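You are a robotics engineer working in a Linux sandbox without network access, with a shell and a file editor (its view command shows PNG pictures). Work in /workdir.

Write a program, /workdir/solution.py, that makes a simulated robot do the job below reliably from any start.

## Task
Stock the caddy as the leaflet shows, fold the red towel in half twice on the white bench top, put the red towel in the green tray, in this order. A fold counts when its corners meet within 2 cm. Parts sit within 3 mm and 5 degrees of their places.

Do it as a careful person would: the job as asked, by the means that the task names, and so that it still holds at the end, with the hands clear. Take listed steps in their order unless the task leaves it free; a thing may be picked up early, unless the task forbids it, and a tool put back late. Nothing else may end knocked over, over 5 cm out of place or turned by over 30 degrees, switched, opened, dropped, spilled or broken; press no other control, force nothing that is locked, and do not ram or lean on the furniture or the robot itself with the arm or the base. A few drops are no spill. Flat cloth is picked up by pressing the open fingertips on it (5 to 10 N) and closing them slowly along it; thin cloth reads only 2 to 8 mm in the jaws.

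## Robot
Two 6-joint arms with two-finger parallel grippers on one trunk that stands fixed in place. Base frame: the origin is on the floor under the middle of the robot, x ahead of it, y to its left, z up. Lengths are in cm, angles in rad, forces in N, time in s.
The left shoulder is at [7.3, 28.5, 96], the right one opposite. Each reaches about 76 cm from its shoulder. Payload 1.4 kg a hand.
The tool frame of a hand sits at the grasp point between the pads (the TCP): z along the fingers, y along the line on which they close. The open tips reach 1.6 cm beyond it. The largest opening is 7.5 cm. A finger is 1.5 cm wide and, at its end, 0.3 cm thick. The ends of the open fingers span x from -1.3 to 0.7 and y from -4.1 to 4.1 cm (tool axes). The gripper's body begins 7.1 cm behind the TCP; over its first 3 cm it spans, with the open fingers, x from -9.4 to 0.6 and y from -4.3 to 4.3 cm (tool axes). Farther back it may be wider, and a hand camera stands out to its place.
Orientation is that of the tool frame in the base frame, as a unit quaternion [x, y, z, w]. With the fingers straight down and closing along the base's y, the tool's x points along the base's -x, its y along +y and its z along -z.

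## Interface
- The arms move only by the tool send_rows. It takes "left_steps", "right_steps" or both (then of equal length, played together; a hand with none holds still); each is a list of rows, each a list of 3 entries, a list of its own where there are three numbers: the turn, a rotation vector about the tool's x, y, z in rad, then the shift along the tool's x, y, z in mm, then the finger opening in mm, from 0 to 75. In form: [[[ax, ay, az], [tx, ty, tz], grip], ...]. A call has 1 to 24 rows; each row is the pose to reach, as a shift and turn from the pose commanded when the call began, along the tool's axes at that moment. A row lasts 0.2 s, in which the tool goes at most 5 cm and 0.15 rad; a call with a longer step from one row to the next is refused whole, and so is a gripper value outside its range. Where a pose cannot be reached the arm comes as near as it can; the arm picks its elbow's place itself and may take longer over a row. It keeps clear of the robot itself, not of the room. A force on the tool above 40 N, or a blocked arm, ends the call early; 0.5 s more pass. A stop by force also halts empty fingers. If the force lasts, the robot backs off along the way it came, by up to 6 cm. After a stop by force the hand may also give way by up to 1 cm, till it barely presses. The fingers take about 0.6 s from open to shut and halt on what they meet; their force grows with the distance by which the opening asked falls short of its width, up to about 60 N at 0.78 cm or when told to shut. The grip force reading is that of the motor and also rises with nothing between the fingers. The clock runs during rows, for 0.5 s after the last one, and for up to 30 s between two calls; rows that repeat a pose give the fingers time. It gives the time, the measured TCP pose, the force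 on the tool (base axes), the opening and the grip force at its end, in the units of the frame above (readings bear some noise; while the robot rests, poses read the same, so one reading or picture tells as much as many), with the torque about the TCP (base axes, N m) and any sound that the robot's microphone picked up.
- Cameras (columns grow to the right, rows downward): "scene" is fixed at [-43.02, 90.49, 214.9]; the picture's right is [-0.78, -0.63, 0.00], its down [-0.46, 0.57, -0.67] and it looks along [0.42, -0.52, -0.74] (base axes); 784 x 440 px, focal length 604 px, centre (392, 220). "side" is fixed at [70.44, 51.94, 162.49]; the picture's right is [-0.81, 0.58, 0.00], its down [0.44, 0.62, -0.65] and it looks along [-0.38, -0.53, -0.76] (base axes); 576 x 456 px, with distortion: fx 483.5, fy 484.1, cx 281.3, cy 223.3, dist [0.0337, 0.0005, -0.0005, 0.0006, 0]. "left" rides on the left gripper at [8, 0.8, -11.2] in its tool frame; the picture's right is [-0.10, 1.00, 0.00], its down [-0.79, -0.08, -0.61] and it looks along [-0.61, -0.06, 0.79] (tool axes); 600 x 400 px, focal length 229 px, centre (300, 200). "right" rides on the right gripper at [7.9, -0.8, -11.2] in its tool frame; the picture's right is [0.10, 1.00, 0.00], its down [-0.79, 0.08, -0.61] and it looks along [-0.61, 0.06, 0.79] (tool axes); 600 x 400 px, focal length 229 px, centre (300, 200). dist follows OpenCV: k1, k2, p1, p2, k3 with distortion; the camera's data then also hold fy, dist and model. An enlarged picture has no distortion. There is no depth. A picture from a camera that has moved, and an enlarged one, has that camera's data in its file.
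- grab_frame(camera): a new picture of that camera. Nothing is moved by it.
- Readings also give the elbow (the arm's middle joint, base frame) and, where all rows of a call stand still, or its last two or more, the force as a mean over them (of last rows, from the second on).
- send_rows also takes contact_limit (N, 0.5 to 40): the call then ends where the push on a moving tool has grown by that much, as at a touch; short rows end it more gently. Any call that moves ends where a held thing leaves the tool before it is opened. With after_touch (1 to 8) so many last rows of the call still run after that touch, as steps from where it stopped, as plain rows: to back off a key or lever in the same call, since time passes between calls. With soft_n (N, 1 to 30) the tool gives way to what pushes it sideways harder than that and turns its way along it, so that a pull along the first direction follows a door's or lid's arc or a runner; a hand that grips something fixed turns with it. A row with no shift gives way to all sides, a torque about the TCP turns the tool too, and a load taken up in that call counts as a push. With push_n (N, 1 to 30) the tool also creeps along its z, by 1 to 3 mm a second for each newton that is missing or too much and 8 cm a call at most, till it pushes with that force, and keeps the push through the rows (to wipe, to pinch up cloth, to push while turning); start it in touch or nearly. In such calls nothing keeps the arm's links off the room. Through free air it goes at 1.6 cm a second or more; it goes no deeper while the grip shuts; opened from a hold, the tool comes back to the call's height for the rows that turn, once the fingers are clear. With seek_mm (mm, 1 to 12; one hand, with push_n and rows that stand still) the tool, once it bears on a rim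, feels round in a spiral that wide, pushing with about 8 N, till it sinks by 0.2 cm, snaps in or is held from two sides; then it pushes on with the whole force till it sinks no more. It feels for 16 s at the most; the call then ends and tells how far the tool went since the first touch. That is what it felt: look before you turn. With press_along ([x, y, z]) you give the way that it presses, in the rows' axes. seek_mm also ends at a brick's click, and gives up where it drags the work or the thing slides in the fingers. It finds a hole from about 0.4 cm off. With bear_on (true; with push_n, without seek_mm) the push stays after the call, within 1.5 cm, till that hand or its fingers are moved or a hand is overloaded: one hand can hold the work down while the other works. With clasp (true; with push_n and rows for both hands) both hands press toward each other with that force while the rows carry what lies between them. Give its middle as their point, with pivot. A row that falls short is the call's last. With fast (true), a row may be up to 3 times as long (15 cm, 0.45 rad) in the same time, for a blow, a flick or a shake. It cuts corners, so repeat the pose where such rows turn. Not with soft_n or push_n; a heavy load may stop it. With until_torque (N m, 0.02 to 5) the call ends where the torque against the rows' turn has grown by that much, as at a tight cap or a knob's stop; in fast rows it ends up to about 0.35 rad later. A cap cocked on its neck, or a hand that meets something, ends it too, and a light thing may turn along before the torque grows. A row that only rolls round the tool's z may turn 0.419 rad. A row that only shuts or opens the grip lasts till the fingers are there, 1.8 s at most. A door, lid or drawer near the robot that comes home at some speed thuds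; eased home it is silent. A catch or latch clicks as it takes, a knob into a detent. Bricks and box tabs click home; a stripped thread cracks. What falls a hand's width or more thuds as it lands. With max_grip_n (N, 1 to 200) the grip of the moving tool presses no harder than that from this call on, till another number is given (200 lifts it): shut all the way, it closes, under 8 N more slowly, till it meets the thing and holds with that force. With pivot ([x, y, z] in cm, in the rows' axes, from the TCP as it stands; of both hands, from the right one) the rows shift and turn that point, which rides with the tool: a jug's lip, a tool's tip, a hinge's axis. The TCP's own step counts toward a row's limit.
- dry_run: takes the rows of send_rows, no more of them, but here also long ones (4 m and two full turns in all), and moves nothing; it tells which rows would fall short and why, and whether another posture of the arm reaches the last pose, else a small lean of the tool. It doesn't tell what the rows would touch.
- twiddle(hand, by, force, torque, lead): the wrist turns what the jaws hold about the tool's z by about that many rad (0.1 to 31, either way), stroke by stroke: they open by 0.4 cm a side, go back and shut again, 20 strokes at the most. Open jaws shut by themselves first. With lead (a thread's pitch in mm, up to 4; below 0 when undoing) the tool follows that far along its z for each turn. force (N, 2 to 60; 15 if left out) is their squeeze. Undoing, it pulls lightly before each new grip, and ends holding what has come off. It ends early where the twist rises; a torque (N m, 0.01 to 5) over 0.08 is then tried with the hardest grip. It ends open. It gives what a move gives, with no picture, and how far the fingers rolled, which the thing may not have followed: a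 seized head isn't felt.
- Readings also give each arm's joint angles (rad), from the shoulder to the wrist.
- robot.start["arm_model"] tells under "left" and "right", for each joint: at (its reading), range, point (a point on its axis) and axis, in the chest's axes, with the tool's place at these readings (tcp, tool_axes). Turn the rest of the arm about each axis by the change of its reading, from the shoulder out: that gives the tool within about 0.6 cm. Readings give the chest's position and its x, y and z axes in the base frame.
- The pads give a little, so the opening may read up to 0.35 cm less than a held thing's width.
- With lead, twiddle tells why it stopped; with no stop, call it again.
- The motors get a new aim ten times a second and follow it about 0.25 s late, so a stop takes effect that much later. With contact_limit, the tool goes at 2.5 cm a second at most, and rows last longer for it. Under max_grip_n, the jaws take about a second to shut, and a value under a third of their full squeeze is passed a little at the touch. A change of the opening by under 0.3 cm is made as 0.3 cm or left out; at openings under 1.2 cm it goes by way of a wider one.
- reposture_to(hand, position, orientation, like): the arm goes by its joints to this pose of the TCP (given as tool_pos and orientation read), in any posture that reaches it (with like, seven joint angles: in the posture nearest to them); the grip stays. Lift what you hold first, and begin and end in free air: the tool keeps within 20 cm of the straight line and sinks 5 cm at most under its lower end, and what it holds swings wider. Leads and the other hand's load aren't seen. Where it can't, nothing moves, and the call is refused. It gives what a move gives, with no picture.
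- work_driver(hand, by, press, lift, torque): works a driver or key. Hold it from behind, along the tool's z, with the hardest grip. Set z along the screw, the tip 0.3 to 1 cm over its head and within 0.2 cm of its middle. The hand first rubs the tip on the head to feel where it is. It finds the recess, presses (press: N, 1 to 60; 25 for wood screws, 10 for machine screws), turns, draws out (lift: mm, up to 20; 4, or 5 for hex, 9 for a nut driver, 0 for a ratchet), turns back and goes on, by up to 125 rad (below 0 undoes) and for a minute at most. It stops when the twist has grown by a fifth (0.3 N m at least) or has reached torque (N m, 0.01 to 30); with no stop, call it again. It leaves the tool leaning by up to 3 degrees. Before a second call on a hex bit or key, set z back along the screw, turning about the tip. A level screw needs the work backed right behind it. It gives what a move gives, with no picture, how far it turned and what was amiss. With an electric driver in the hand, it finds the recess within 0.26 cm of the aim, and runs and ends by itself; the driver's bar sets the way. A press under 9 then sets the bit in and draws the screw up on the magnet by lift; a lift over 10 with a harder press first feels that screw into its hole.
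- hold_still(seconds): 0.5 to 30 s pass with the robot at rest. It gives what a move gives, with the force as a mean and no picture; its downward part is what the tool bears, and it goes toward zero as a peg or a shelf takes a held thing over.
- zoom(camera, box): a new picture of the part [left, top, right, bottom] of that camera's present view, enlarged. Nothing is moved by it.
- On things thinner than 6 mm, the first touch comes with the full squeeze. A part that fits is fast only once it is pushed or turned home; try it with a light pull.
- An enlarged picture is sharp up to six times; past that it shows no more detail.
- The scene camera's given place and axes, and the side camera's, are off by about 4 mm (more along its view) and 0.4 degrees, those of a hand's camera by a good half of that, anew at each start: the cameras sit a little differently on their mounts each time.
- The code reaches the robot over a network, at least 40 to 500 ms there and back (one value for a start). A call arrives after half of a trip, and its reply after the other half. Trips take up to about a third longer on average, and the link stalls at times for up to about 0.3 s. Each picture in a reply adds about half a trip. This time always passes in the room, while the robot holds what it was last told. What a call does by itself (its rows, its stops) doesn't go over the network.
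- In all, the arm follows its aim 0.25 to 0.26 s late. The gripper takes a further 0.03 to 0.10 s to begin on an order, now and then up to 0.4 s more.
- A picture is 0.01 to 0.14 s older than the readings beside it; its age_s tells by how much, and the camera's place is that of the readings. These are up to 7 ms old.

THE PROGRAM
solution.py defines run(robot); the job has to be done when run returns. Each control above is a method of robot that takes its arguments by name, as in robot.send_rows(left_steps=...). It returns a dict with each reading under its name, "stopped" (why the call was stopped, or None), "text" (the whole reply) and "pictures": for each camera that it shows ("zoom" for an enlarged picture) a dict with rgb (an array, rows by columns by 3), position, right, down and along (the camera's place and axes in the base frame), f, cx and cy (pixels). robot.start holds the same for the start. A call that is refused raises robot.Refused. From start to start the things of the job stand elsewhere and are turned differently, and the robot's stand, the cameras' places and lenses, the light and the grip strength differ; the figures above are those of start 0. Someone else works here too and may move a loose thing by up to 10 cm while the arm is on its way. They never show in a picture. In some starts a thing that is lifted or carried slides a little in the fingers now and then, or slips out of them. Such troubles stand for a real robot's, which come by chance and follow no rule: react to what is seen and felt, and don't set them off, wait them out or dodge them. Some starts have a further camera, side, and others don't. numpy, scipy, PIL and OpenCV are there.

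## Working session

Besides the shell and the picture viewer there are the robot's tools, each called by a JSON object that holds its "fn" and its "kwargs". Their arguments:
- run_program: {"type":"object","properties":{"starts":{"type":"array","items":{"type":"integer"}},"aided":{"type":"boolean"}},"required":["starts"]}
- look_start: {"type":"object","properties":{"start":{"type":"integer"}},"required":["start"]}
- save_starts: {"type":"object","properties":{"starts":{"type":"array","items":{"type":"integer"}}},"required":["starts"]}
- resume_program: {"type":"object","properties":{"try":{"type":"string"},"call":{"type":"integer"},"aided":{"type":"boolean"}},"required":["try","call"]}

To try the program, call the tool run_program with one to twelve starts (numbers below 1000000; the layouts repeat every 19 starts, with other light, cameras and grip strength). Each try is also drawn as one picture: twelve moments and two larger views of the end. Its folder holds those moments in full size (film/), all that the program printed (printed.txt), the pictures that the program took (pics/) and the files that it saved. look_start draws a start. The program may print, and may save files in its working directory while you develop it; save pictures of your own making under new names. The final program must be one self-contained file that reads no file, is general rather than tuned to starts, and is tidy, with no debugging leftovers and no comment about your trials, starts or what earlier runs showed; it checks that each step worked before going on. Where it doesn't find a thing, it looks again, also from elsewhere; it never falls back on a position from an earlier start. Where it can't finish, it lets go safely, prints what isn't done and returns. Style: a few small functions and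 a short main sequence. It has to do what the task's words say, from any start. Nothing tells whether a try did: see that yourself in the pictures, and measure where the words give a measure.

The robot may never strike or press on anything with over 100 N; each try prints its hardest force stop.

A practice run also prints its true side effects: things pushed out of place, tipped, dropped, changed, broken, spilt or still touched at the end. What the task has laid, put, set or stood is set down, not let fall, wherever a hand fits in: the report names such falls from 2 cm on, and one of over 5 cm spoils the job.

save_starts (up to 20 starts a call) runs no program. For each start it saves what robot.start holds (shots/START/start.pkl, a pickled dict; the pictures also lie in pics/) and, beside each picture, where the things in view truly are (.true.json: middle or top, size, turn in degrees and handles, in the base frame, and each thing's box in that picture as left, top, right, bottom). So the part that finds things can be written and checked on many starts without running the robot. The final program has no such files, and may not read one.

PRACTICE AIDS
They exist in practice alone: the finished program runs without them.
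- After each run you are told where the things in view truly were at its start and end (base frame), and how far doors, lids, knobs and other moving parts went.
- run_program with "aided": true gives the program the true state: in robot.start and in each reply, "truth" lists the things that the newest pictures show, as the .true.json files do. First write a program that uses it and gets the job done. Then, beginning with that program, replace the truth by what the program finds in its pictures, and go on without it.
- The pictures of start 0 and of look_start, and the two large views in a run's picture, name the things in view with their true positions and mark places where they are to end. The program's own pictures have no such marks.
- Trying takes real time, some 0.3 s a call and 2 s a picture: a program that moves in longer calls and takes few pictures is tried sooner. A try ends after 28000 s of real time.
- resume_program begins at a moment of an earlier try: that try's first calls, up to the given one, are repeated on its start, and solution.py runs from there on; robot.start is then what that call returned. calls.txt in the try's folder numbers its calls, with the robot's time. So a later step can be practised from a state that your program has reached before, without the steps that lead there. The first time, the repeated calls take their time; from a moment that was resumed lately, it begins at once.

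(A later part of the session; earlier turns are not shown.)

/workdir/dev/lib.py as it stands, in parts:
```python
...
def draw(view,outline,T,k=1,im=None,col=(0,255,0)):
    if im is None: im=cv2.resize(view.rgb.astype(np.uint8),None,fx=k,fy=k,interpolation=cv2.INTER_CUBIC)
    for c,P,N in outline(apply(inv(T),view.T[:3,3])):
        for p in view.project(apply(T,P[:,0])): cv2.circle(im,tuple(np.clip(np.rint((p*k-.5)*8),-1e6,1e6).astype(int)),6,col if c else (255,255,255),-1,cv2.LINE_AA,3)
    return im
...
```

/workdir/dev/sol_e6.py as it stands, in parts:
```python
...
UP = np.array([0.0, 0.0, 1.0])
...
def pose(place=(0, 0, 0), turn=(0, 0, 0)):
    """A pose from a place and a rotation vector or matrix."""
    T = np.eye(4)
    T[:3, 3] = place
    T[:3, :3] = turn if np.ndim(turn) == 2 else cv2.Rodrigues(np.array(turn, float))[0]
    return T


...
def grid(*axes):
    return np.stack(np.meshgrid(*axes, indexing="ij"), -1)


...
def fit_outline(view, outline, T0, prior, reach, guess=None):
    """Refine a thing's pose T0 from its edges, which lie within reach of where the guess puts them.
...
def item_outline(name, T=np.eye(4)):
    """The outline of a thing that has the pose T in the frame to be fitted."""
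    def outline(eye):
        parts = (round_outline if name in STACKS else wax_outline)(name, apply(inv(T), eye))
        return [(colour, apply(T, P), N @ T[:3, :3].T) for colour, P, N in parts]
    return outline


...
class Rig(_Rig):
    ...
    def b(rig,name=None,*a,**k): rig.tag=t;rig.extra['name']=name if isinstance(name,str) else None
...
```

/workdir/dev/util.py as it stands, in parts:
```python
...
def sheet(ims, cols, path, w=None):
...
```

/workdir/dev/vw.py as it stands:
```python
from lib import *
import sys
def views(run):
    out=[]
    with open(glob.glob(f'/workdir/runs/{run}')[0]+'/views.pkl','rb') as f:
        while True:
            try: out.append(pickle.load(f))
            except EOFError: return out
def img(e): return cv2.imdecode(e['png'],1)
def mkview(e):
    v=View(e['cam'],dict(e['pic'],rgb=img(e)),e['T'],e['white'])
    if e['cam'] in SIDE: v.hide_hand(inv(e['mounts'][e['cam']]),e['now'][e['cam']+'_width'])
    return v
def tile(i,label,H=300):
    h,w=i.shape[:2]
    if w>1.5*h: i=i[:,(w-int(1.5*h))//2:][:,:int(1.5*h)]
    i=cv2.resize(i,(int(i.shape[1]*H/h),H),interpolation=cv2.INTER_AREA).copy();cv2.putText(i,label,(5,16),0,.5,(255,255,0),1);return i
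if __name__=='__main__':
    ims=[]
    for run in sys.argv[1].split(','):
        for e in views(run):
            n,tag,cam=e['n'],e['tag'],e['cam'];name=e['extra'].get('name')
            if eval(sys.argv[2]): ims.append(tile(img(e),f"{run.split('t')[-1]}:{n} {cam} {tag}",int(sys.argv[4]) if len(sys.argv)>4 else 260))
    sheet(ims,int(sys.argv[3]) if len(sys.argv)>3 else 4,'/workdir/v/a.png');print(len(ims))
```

View /workdir/v/a.png

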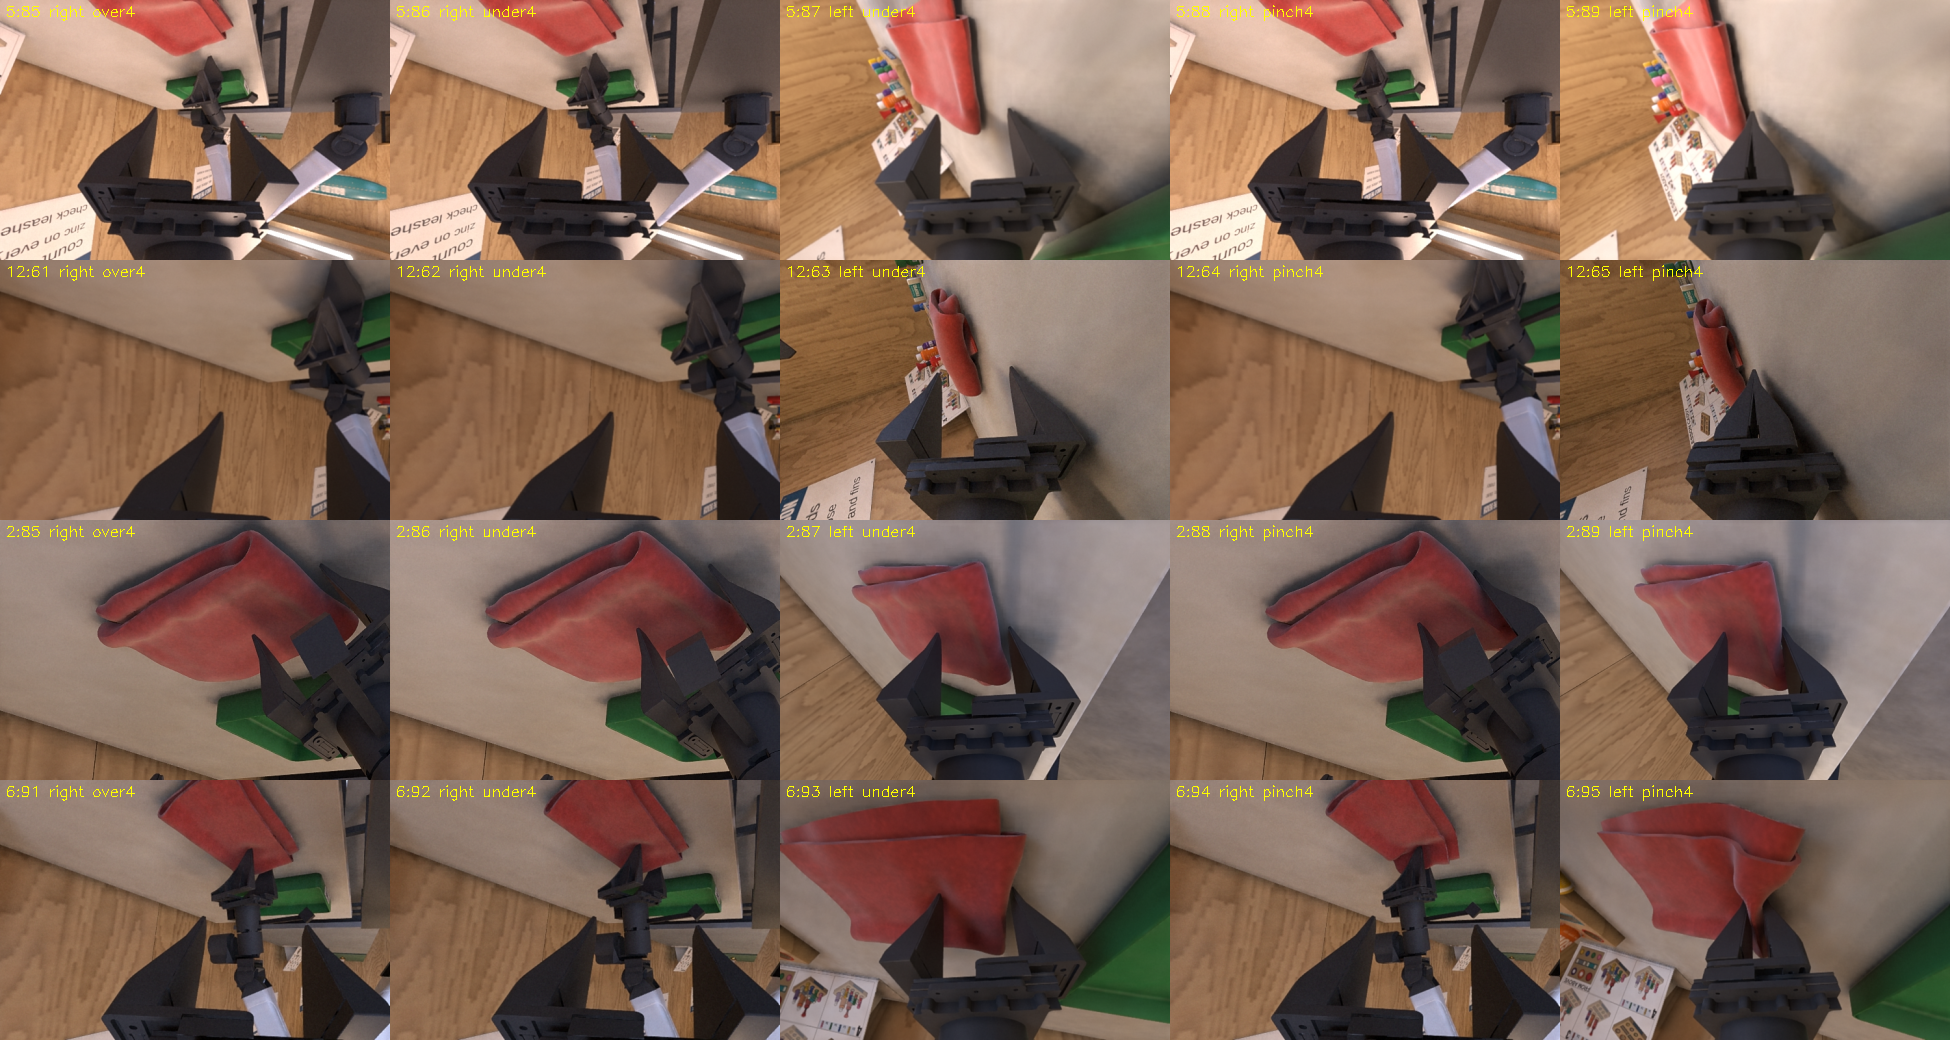

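```bash
cd /workdir/runs; grep -v NOTE 011_start15/log.txt | sed -n '/take teal/,/FAILED/p' | cut -c1-210 | head -24; echo; grep -v NOTE 011_start6/log.txt | sed -n '1,/FAILED/p' | grep -v survey | cut -c1-210 | tail -n +8 | head -24; echo;  grep -v NOTE 011_start8/log.txt | sed -n '/take grey/,/take teal/p' | cut -c1-210; echo; grep -v NOTE 011_start4/log.txt | sed -n '/take green/,/take pink/p' | cut -c1-190 | head -30
```

```text
[190 197 p31] take teal True 2.15 35.7 moved [ 0.05 -0.01] tilt 7
[192 198 p31] STOP stopped in row 5 (right hand): the held thing left the tool; the commanded pose is now the measured one
[201 207 p34] survey {'teal': [37.1, -60.0], 'yellow': [39.4, -39.2], 'blue': [54.7, -20.6], 'green': [46.2, -47.3], 'pink': [40.2, -26.3]}
[210 215 p35] take teal True 2.15 36.1 moved [0.01 0.11] tilt 7
[212 217 p35] STOP stopped in row 6 (right hand): the held thing left the tool; the commanded pose is now the measured one
[232 240 p44] survey {'teal': [34.8, -55.3], 'yellow': [39.4, -39.2], 'blue': [54.7, -20.6], 'green': [46.3, -47.2], 'pink': [40.2, -26.3]}
[242 249 p46] LOOKAGAIN teal None
[242 249 p46] take teal False 3.99 0.1 moved [0. 0.] tilt 12
[260 271 p55] survey {'teal': [35.8, -55.5], 'yellow': [39.5, -39.0], 'blue': [54.7, -20.6], 'green': [46.2, -47.3], 'pink': [40.3, -26.0]}
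[271 280 p57] LOOKAGAIN teal None
[271 280 p57] take teal False 3.99 0.1 moved [0. 0.] tilt 12
[289 301 p66] survey {'teal': [34.8, -55.0], 'yellow': [39.4, -39.1], 'blue': [54.8, -20.2], 'green': [46.2, -47.3], 'pink': [40.1, -26.2]}
[289 301 p66] FAILED the teal thing is not in its pocket

[91 105 p22] STOP stopped in row 7 (right hand): the held thing left the tool; the commanded pose is now the measured one
[116 132 p29] take lotion True 4.4 38.4 moved [ 0.01 -0.24] tilt 21
[120 137 p30]   sight  foot [-9.41  4.87 15.71] dheld [ 0.2   0.12 -0.03] 0.2 err [0.07 0.08 0.  ] tilt 2.5 3
[125 143 p31]   sight  foot [-0.33  0.1   1.4 ] dheld [ 0.07 -0.09  0.25] 1.4 err [ 0.2  -0.01 -0.2 ] tilt 1.6 1
[132 149 p31]   lower True [ 0.1  -0.02  0.68] [ 0.09  0.1  -0.03] [-0.02  0.07 -0.64] [ 0.03  0.13 -1.09] [ 0.05 -0.   -2.25] 7 true (array([-0.2,  0. , -2.1]), 1)
[138 154 p32]   seated True (array([-0.1, -0.1, -2.2]), 0)
[149 164 p33] take horn True 4.0 35.0 moved [ 0.03 -0.07] tilt 22
[153 169 p34]   sight  foot [-8.43 -5.62 15.97] dheld [-0.65 -0.15  0.09] 5.3 err [ 0.22 -0.29 -0.18] tilt 1.5 6
[158 176 p35]   sight  foot [-1.01 -1.42 -0.  ] dheld [ 1.93 -0.11  1.19] 8.2 err [-0.15 -0.7  -1.72] tilt 8.4 7
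[164 182 p35]   lower True [-0.07 -0.05  1.  ] [ 0.24 -0.    0.85] [-0.02 -0.   -0.11] [-0.09 -0.06 -0.82] [ 0.15 -0.04 -1.9 ] 6 true (array([0.1 , 0.5 , 0.05]), 4)
[174 192 p38]   seated False (array([-4.7 , -4.3 , -4.25]), 90)
[266 300 p74] FAILED the horn thing is not in its pocket

[273 310 p50] take grey True 2.16 33.5 moved [ 0.09 -0.01] tilt 18
[277 316 p51]   sight  foot [-9.89 -2.6  18.65] dheld [ 0.04 -0.01 -0.11] 0.9 err [0.08 0.09 0.  ] tilt 2.7 1
[284 326 p52]   sight  foot [0.4  1.71 0.94] dheld [-0.87 -0.05  1.76] 13.2 err [-0.01  0.77 -1.58] tilt 13.4 4
[292 334 p52]   lower False [0.1  0.03 0.41] [0.02 0.02 0.03] [ 0.17 -0.14 -0.53] [-0.02  0.06 -0.97] [ 0.03  0.08 -1.08] 7 true (array([ 0.  , -0.3 ,  0.75]), 13)
[295 339 p53]   sight  foot [0.3  0.06 2.69] dheld [-0.18 -0.02  0.08] 0.9 err [ 0.07  0.43 -1.76] tilt 0.8 14
[302 347 p53]   lower False [0.06 0.1  1.02] [ 0.08 -0.01  0.39] [-0.02  0.04 -0.19] [ 0.01 -0.06 -0.88] [ 0.02  0.03 -1.1 ] 6 true (array([-0.1 , -0.4 ,  0.75]), 14)
[305 352 p54]   sight  foot [ 0.08 -0.18  2.62] dheld [ 0.15  0.03 -0.05] 0.4 err [ 0.07  0.35 -1.73] tilt 0.7 15
[312 360 p54]   lower False [ 0.11 -0.09  0.52] [-0.13 -0.14 -0.37] [-0.1  -0.2  -0.69] [-0.06 -0.14 -0.95] [ 0.03 -0.17 -1.05] 7 true (array([ 0.  , -0.5 ,  0.75]), 14)
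[316 365 p55]   sight  foot [ 0.34 -0.19  2.74] dheld [ 0.06 -0.06 -0.05] 2.7 err [ 0.09  0.35 -1.62] tilt 3.0 14
[323 373 p55]   lower False [-0.18  0.12  0.24] [ 0.18  0.13 -0.26] [ 0.03  0.21 -0.66] [-0.03  0.11 -0.83] [-0.    0.09 -1.18] 7 true (array([ 0.  , -0.3 ,  0.65]), 11)
[327 378 p56]   sight  foot [0.06 0.33 1.82] dheld [-0.14  0.02  0.61] 1.0 err [ 0.04  0.65 -2.23] tilt 0.5 11
[333 384 p56]   lower True [-0.1  -0.01  1.23] [ 0.01 -0.02  0.48] [-0.15 -0.06 -0.33] [-0.23 -0.12 -0.72] [-0.31 -0.01 -2.27] 6 true (array([-0.3 , -0.8 , -0.05]), 11)
[337 388 p57]   seated True (array([-0.2 , -0.5 , -1.05]), 19)
[350 398 p58] take teal True 2.16 33.6 moved [-0.18 -0.32] tilt 28

[353 387 p51] take green True 2.44 38.0 moved [ 0.4  -0.65] tilt 35
[357 393 p52]   sight  foot [-10.13   5.51  17.9 ] dheld [-0.02 -0.21 -0.28] 0.6 err [-9.01 10.28 19.99] tilt 17.0 0
[362 399 p53]   sight  foot [-0.53  0.65  1.96] dheld [ 0.71  0.03 -0.42] 18.6 err [ 0.24 -0.03 -0.27] tilt 18.6 1
[368 405 p53]   lower False [ 0.1  -0.    1.11] [-0.03 -0.02  0.36] [-0.02  0.03 -0.35] [ 0.08  0.05 -0.36] [ 0.06 -0.16 -0.41] 6 true (array([-0.1 , -0.1 , -0.15]), 20)
[372 410 p54]   sight  foot [ 0.1  -0.08  2.54] dheld [ 0.05  0.   -0.04] 0.5 err [ 0.35 -0.06 -0.21] tilt 0.9 20
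[377 415 p54]   lower False [-0.11 -0.04  0.86] [ 0.17 -0.1   0.37] [ 0.03  0.08 -0.19] [ 0.13  0.05 -0.46] [ 0.41 -0.12 -0.41] 6 true (array([-0.  , -0.1 , -0.15]), 21)
[380 419 p55]   sight  foot [ 0.33 -0.09  2.6 ] dheld [-0.02 -0.09  0.07] 0.3 err [ 0.38 -0.07 -0.25] tilt 0.8 20
[385 424 p55]   lower False [-0.24  0.07  0.88] [-0.03  0.06  0.47] [-0.18  0.09 -0.45] [-0.1   0.06 -0.58] [ 0.22 -0.07 -0.48] 6 true (array([-0.2 ,  0.  , -0.25]), 20)
[388 429 p56]   sight  foot [0.44 0.01 2.5 ] dheld [-0.06  0.03  0.04] 1.0 err [ 0.36 -0.06 -0.25] tilt 1.4 20
[393 434 p56]   lower False [ 0.19 -0.05  1.08] [ 0.21 -0.11  0.42] [ 0.16 -0.1  -0.24] [ 0.46  0.14 -0.39] [ 0.44 -0.03 -0.44] 6 true (array([ 0.1 ,  0.1 , -0.15]), 19)
[396 439 p57]   sight  foot [ 0.18 -0.06  2.54] dheld [ 0.05  0.1  -0.02] 0.7 err [ 0.39 -0.06 -0.21] tilt 0.2 19
[402 445 p57]   lower False [-0.13  0.11  0.35] [ 0.17  0.18 -0.17] [ 0.07  0.12 -0.57] [ 0.25  0.14 -0.53] [ 2.31  0.06 -0.23] 7 true (array([1.7 , 0.1 , 0.15]), 23)
[405 450 p58]   sight  foot [ 0.11 -0.18  2.59] dheld [ 0.01 -0.1  -0.07] 0.8 err [ 0.33 -0.07 -0.26] tilt 1.3 18
[410 456 p58]   lower False [-0.2  -0.14  0.79] [ 0.38 -0.06  0.62] [ 0.01 -0.18 -0.23] [ 0.08 -0.08 -0.54] [ 0.51 -0.22 -0.41] 6 true (array([ 0.2 , -0.1 , -0.15]), 18)
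[413 460 p59]   sight  foot [ 0.4  -0.07  2.72] dheld [ 0.01  0.01 -0.04] 0.1 err [ 0.25 -0.06 -0.23] tilt 0.8 17
[418 465 p59]   lower False [-0.38 -0.01  0.83] [-0.25  0.15  0.36] [-0.29 -0.01 -0.31] [-0.18  0.11 -0.55] [ 0.09  0.07 -0.49] 6 true (array([-0.2 ,  0.  , -0.25]), 18)
[421 469 p60]   sight  foot [ 0.2  -0.02  2.37] dheld [ 0.04 -0.07 -0.01] 0.3 err [ 0.21 -0.01 -0.28] tilt 0.2 17
[426 475 p60]   lower False [ 0.27 -0.1   0.76] [0.28 0.01 0.46] [ 0.21 -0.14 -0.36] [ 0.51  0.11 -0.38] [ 0.75 -0.06 -0.36] 6 true (array([ 0.5 ,  0.  , -0.05]), 18)
[427 476 p60] PUTBACK green
[445 495 p63] survey {'green': [34.2, -62.0], 'pink': [29.1, -36.0]}
[455 504 p64] take green True 2.46 39.4 moved [-0.15 -0.45] tilt 35
[460 510 p65]   sight  foot [-9.78  5.33 17.13] dheld [-0.24 -0.12  0.15] 5.4 err [-8.99 10.33 19.33] tilt 10.2 0
[465 517 p66]   sight  foot [ 0.3  -0.41  2.11] dheld [-0.36  0.06  0.21] 9.1 err [-0.06  0.21 -0.29] tilt 9.0 5
[471 524 p66]   lower True [-0.07 -0.04  0.36] [ 0.12  0.12 -0.1 ] [ 0.14 -0.02 -0.48] [ 0.17 -0.21 -0.69] [ 0.08 -0.23 -2.15] 7 true (array([ 0.1 , -0.4 , -1.85]), 13)
[474 528 p67]   seated True (array([-0.2 ,  0.  , -2.25]), 0)
[483 536 p68] take pink True 2.44 39.5 moved [-0.02 -0.25] tilt 21
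```

```bash
cd /workdir/dev; cat > s1.py <<'E'
from vw import *
def prep(e):
    v=mkview(e);return v
ims=[]
for run,ns in (('011_start8',(50,51,52)),('011_start6',(33,34)),('011_start4',(51,52,53))):
    V=views(run)
    for n in ns:
        e=V[n];v=prep(e);name=e['extra']['name'];held=e['extra']['item'];T=e['at']['right']
        class R: at=lambda s,h:T
        prior=np.diag(np.square([0.015, 0.1, 0.015, 0.5, 0.2, 0.5]));out=[]
        for swing, slide in grid([0, -0.12, 0.12, -0.26, 0.26], [0, 0.8, 1.6]).reshape(-1, 2):
            guess = pose(turn=(0, swing, 0)) @ held @ pose(-UP * slide)
            x, _, share = fit_outline(v, item_outline(name, guess), T, prior, 0.45);out.append((share,pose(x[3:], x[:3]) @ guess))
        print(run,n,name,np.array([o[0] for o in out]))
        im=draw(v,item_outline(name),T@held,1,col=(255,255,0));b=max(out,key=lambda o:o[0]);im=draw(v,item_outline(name),T@b[1],1,im=im)
        ims.append(tile(im,f'{run} {n}',400))
sheet(ims,3,'/workdir/v/a.png')
E
python3 s1.py
```

```text
011_start8 50 grey [0.54 0.41 0.33 0.45 0.5  0.38 0.55 0.41 0.27 0.42 0.47 0.49 0.37 0.47 0.26]
011_start8 51 grey [0.41 0.39 0.49 0.52 0.44 0.49 0.37 0.43 0.37 0.35 0.4  0.49 0.4  0.33 0.43]
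011_start8 52 grey [0.56 0.51 0.52 0.57 0.56 0.4  0.44 0.4  0.35 0.33 0.51 0.43 0.45 0.39 0.37]
011_start6 33 horn [0.39 0.31 0.27 0.39 0.25 0.36 0.27 0.29 0.26 0.32 0.31 0.33 0.4  0.39 0.26]
011_start6 34 horn [0.47 0.32 0.32 0.48 0.38 0.4  0.47 0.37 0.53 0.27 0.29 0.39 0.36 0.4  0.52]
011_start4 51 green [0.59 0.47 0.3  0.51 0.51 0.37 0.52 0.45 0.26 0.49 0.49 0.42 0.72 0.28 0.31]
011_start4 52 green [0.57 0.47 0.32 0.6  0.47 0.38 0.53 0.46 0.23 0.52 0.45 0.48 0.72 0.3  0.18]
011_start4 53 green [0.69 0.36 0.23 0.73 0.39 0.38 0.68 0.36 0.23 0.68 0.55 0.31 0.66 0.3  0.25]
```

View /workdir/v/a.png

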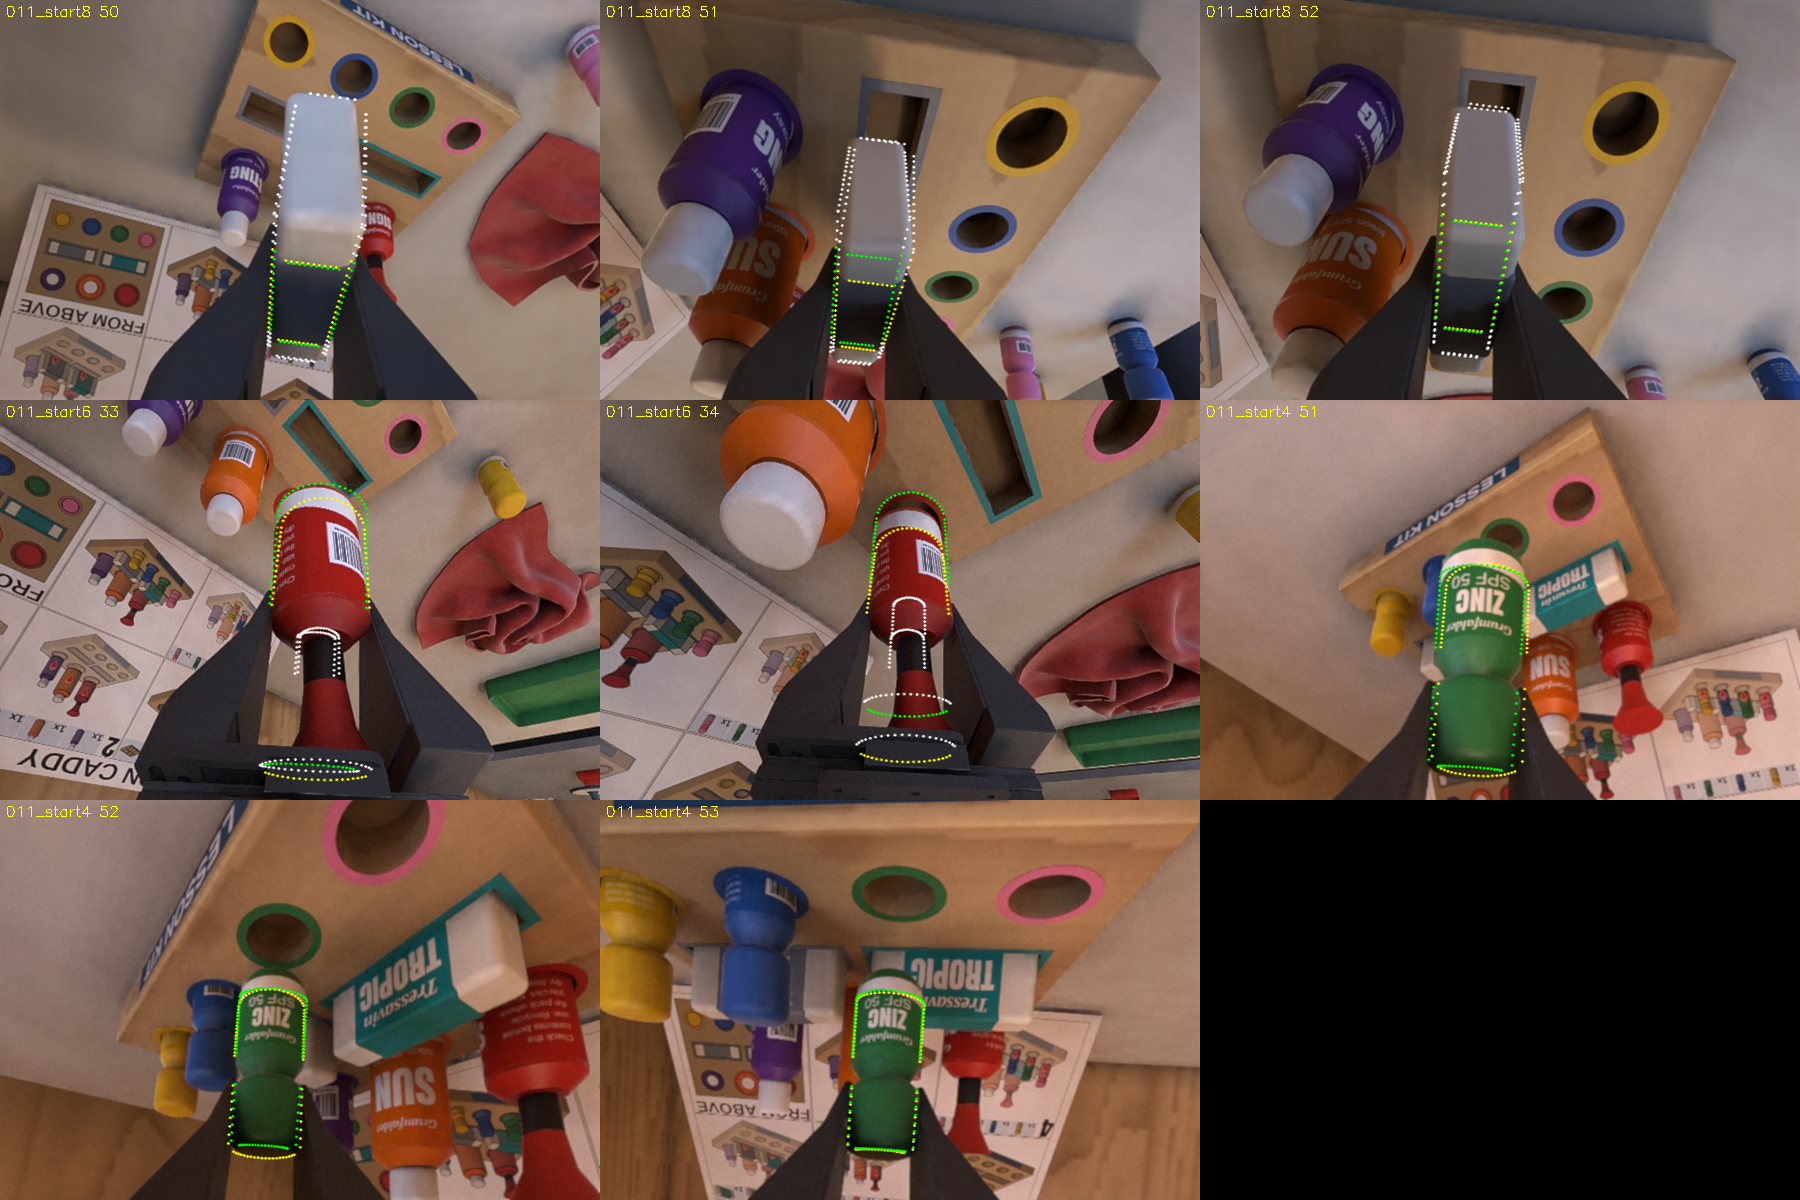

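```bash
cd /workdir/dev; grep -v NOTE ../runs/011_start6/log.txt | sed -n '2,9p' | cut -c1-330; python3 - <<'E'
from vw import *
ims=[]
for run,ns in (('011_start15',(30,33,34,37,44,45)),('011_start6',(21,23,37,38,39,40))):
    V=views(run)
    for n in ns:
        e=V[n];ims.append(tile(img(e),f"{run} {n} {e['tag']}",330))
        for t in e['truth'] or []:
            if t.get('tilt',0)>20: print(run,n,t['name'],t['centre'],t['tilt'],t['yaw'])
sheet(ims,4,'/workdir/v/a.png')
E
grep -l "right hand): the held" ../runs/*/log.txt; grep -h "right hand): the held" ../runs/00*/log.txt | cut -c1-80
```

```text
[48 62 p17] survey {'spray': [33.5, -19.5], 'lotion': [33.9, -32.4], 'horn': [53.2, -9.4], 'teal': [36.2, -45.9], 'yellow': [37.6, -13.0], 'blue': [27.6, -53.3], 'green': [50.5, -50.1], 'pink': [24.8, -21.3], 'grey': [24.1, -39.2]}
[57 70 p18] take spray True 3.4 36.7 moved [ 0.04 -0.06] tilt 21
[61 76 p19]   sight  foot [-10.83   1.82  16.92] dheld [ 0.02  0.09 -0.03] 1.6 err [0.02 0.03 0.07] tilt 1.1 3
[65 81 p20]   sight  foot [-0.06 -0.01  1.71] dheld [-0.09 -0.04  0.15] 0.3 err [ 0.21 -0.02 -0.04] tilt 0.7 2
[72 88 p20]   lower True [ 0.1  -0.03  0.56] [0.11 0.02 0.03] [ 0.09  0.   -0.62] [ 0.02 -0.   -0.86] [ 0.05  0.07 -2.13] 7 true (array([-0.2 ,  0.1 , -2.15]), 1)
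[78 94 p21]   seated True (array([-0.3 ,  0.1 , -2.25]), 0)
[88 103 p22] take lotion True 4.4 36.4 moved [-0.06 -0.07] tilt 21
[91 105 p22] STOP stopped in row 7 (right hand): the held thing left the tool; the commanded pose is now the measured one
011_start15 37 lesson wax block [35.4, -56.9, 75.1] 90 30.0
011_start15 44 lesson wax block [35.4, -56.9, 75.1] 90 30.0
011_start15 45 lesson wax block [35.4, -56.9, 75.1] 90 30.0
011_start6 37 signal horn [49.6, -27.8, 79.0] 90 109.0
011_start6 38 signal horn [49.6, -27.8, 79.0] 90 109.0
011_start6 39 signal horn [49.6, -27.8, 79.0] 90 109.0
011_start6 40 signal horn [49.6, -27.8, 79.0] 90 109.0
../runs/006_start15/log.txt
../runs/006_start4/log.txt
../runs/011_start15/log.txt
../runs/011_start6/log.txt
../runs/011_start9/log.txt
[217 620 p68] STOP stopped in row 5 (right hand): the held thing left the tool; 
[434 981 p107] STOP stopped in row 2 (right hand): the held thing left the tool;
```

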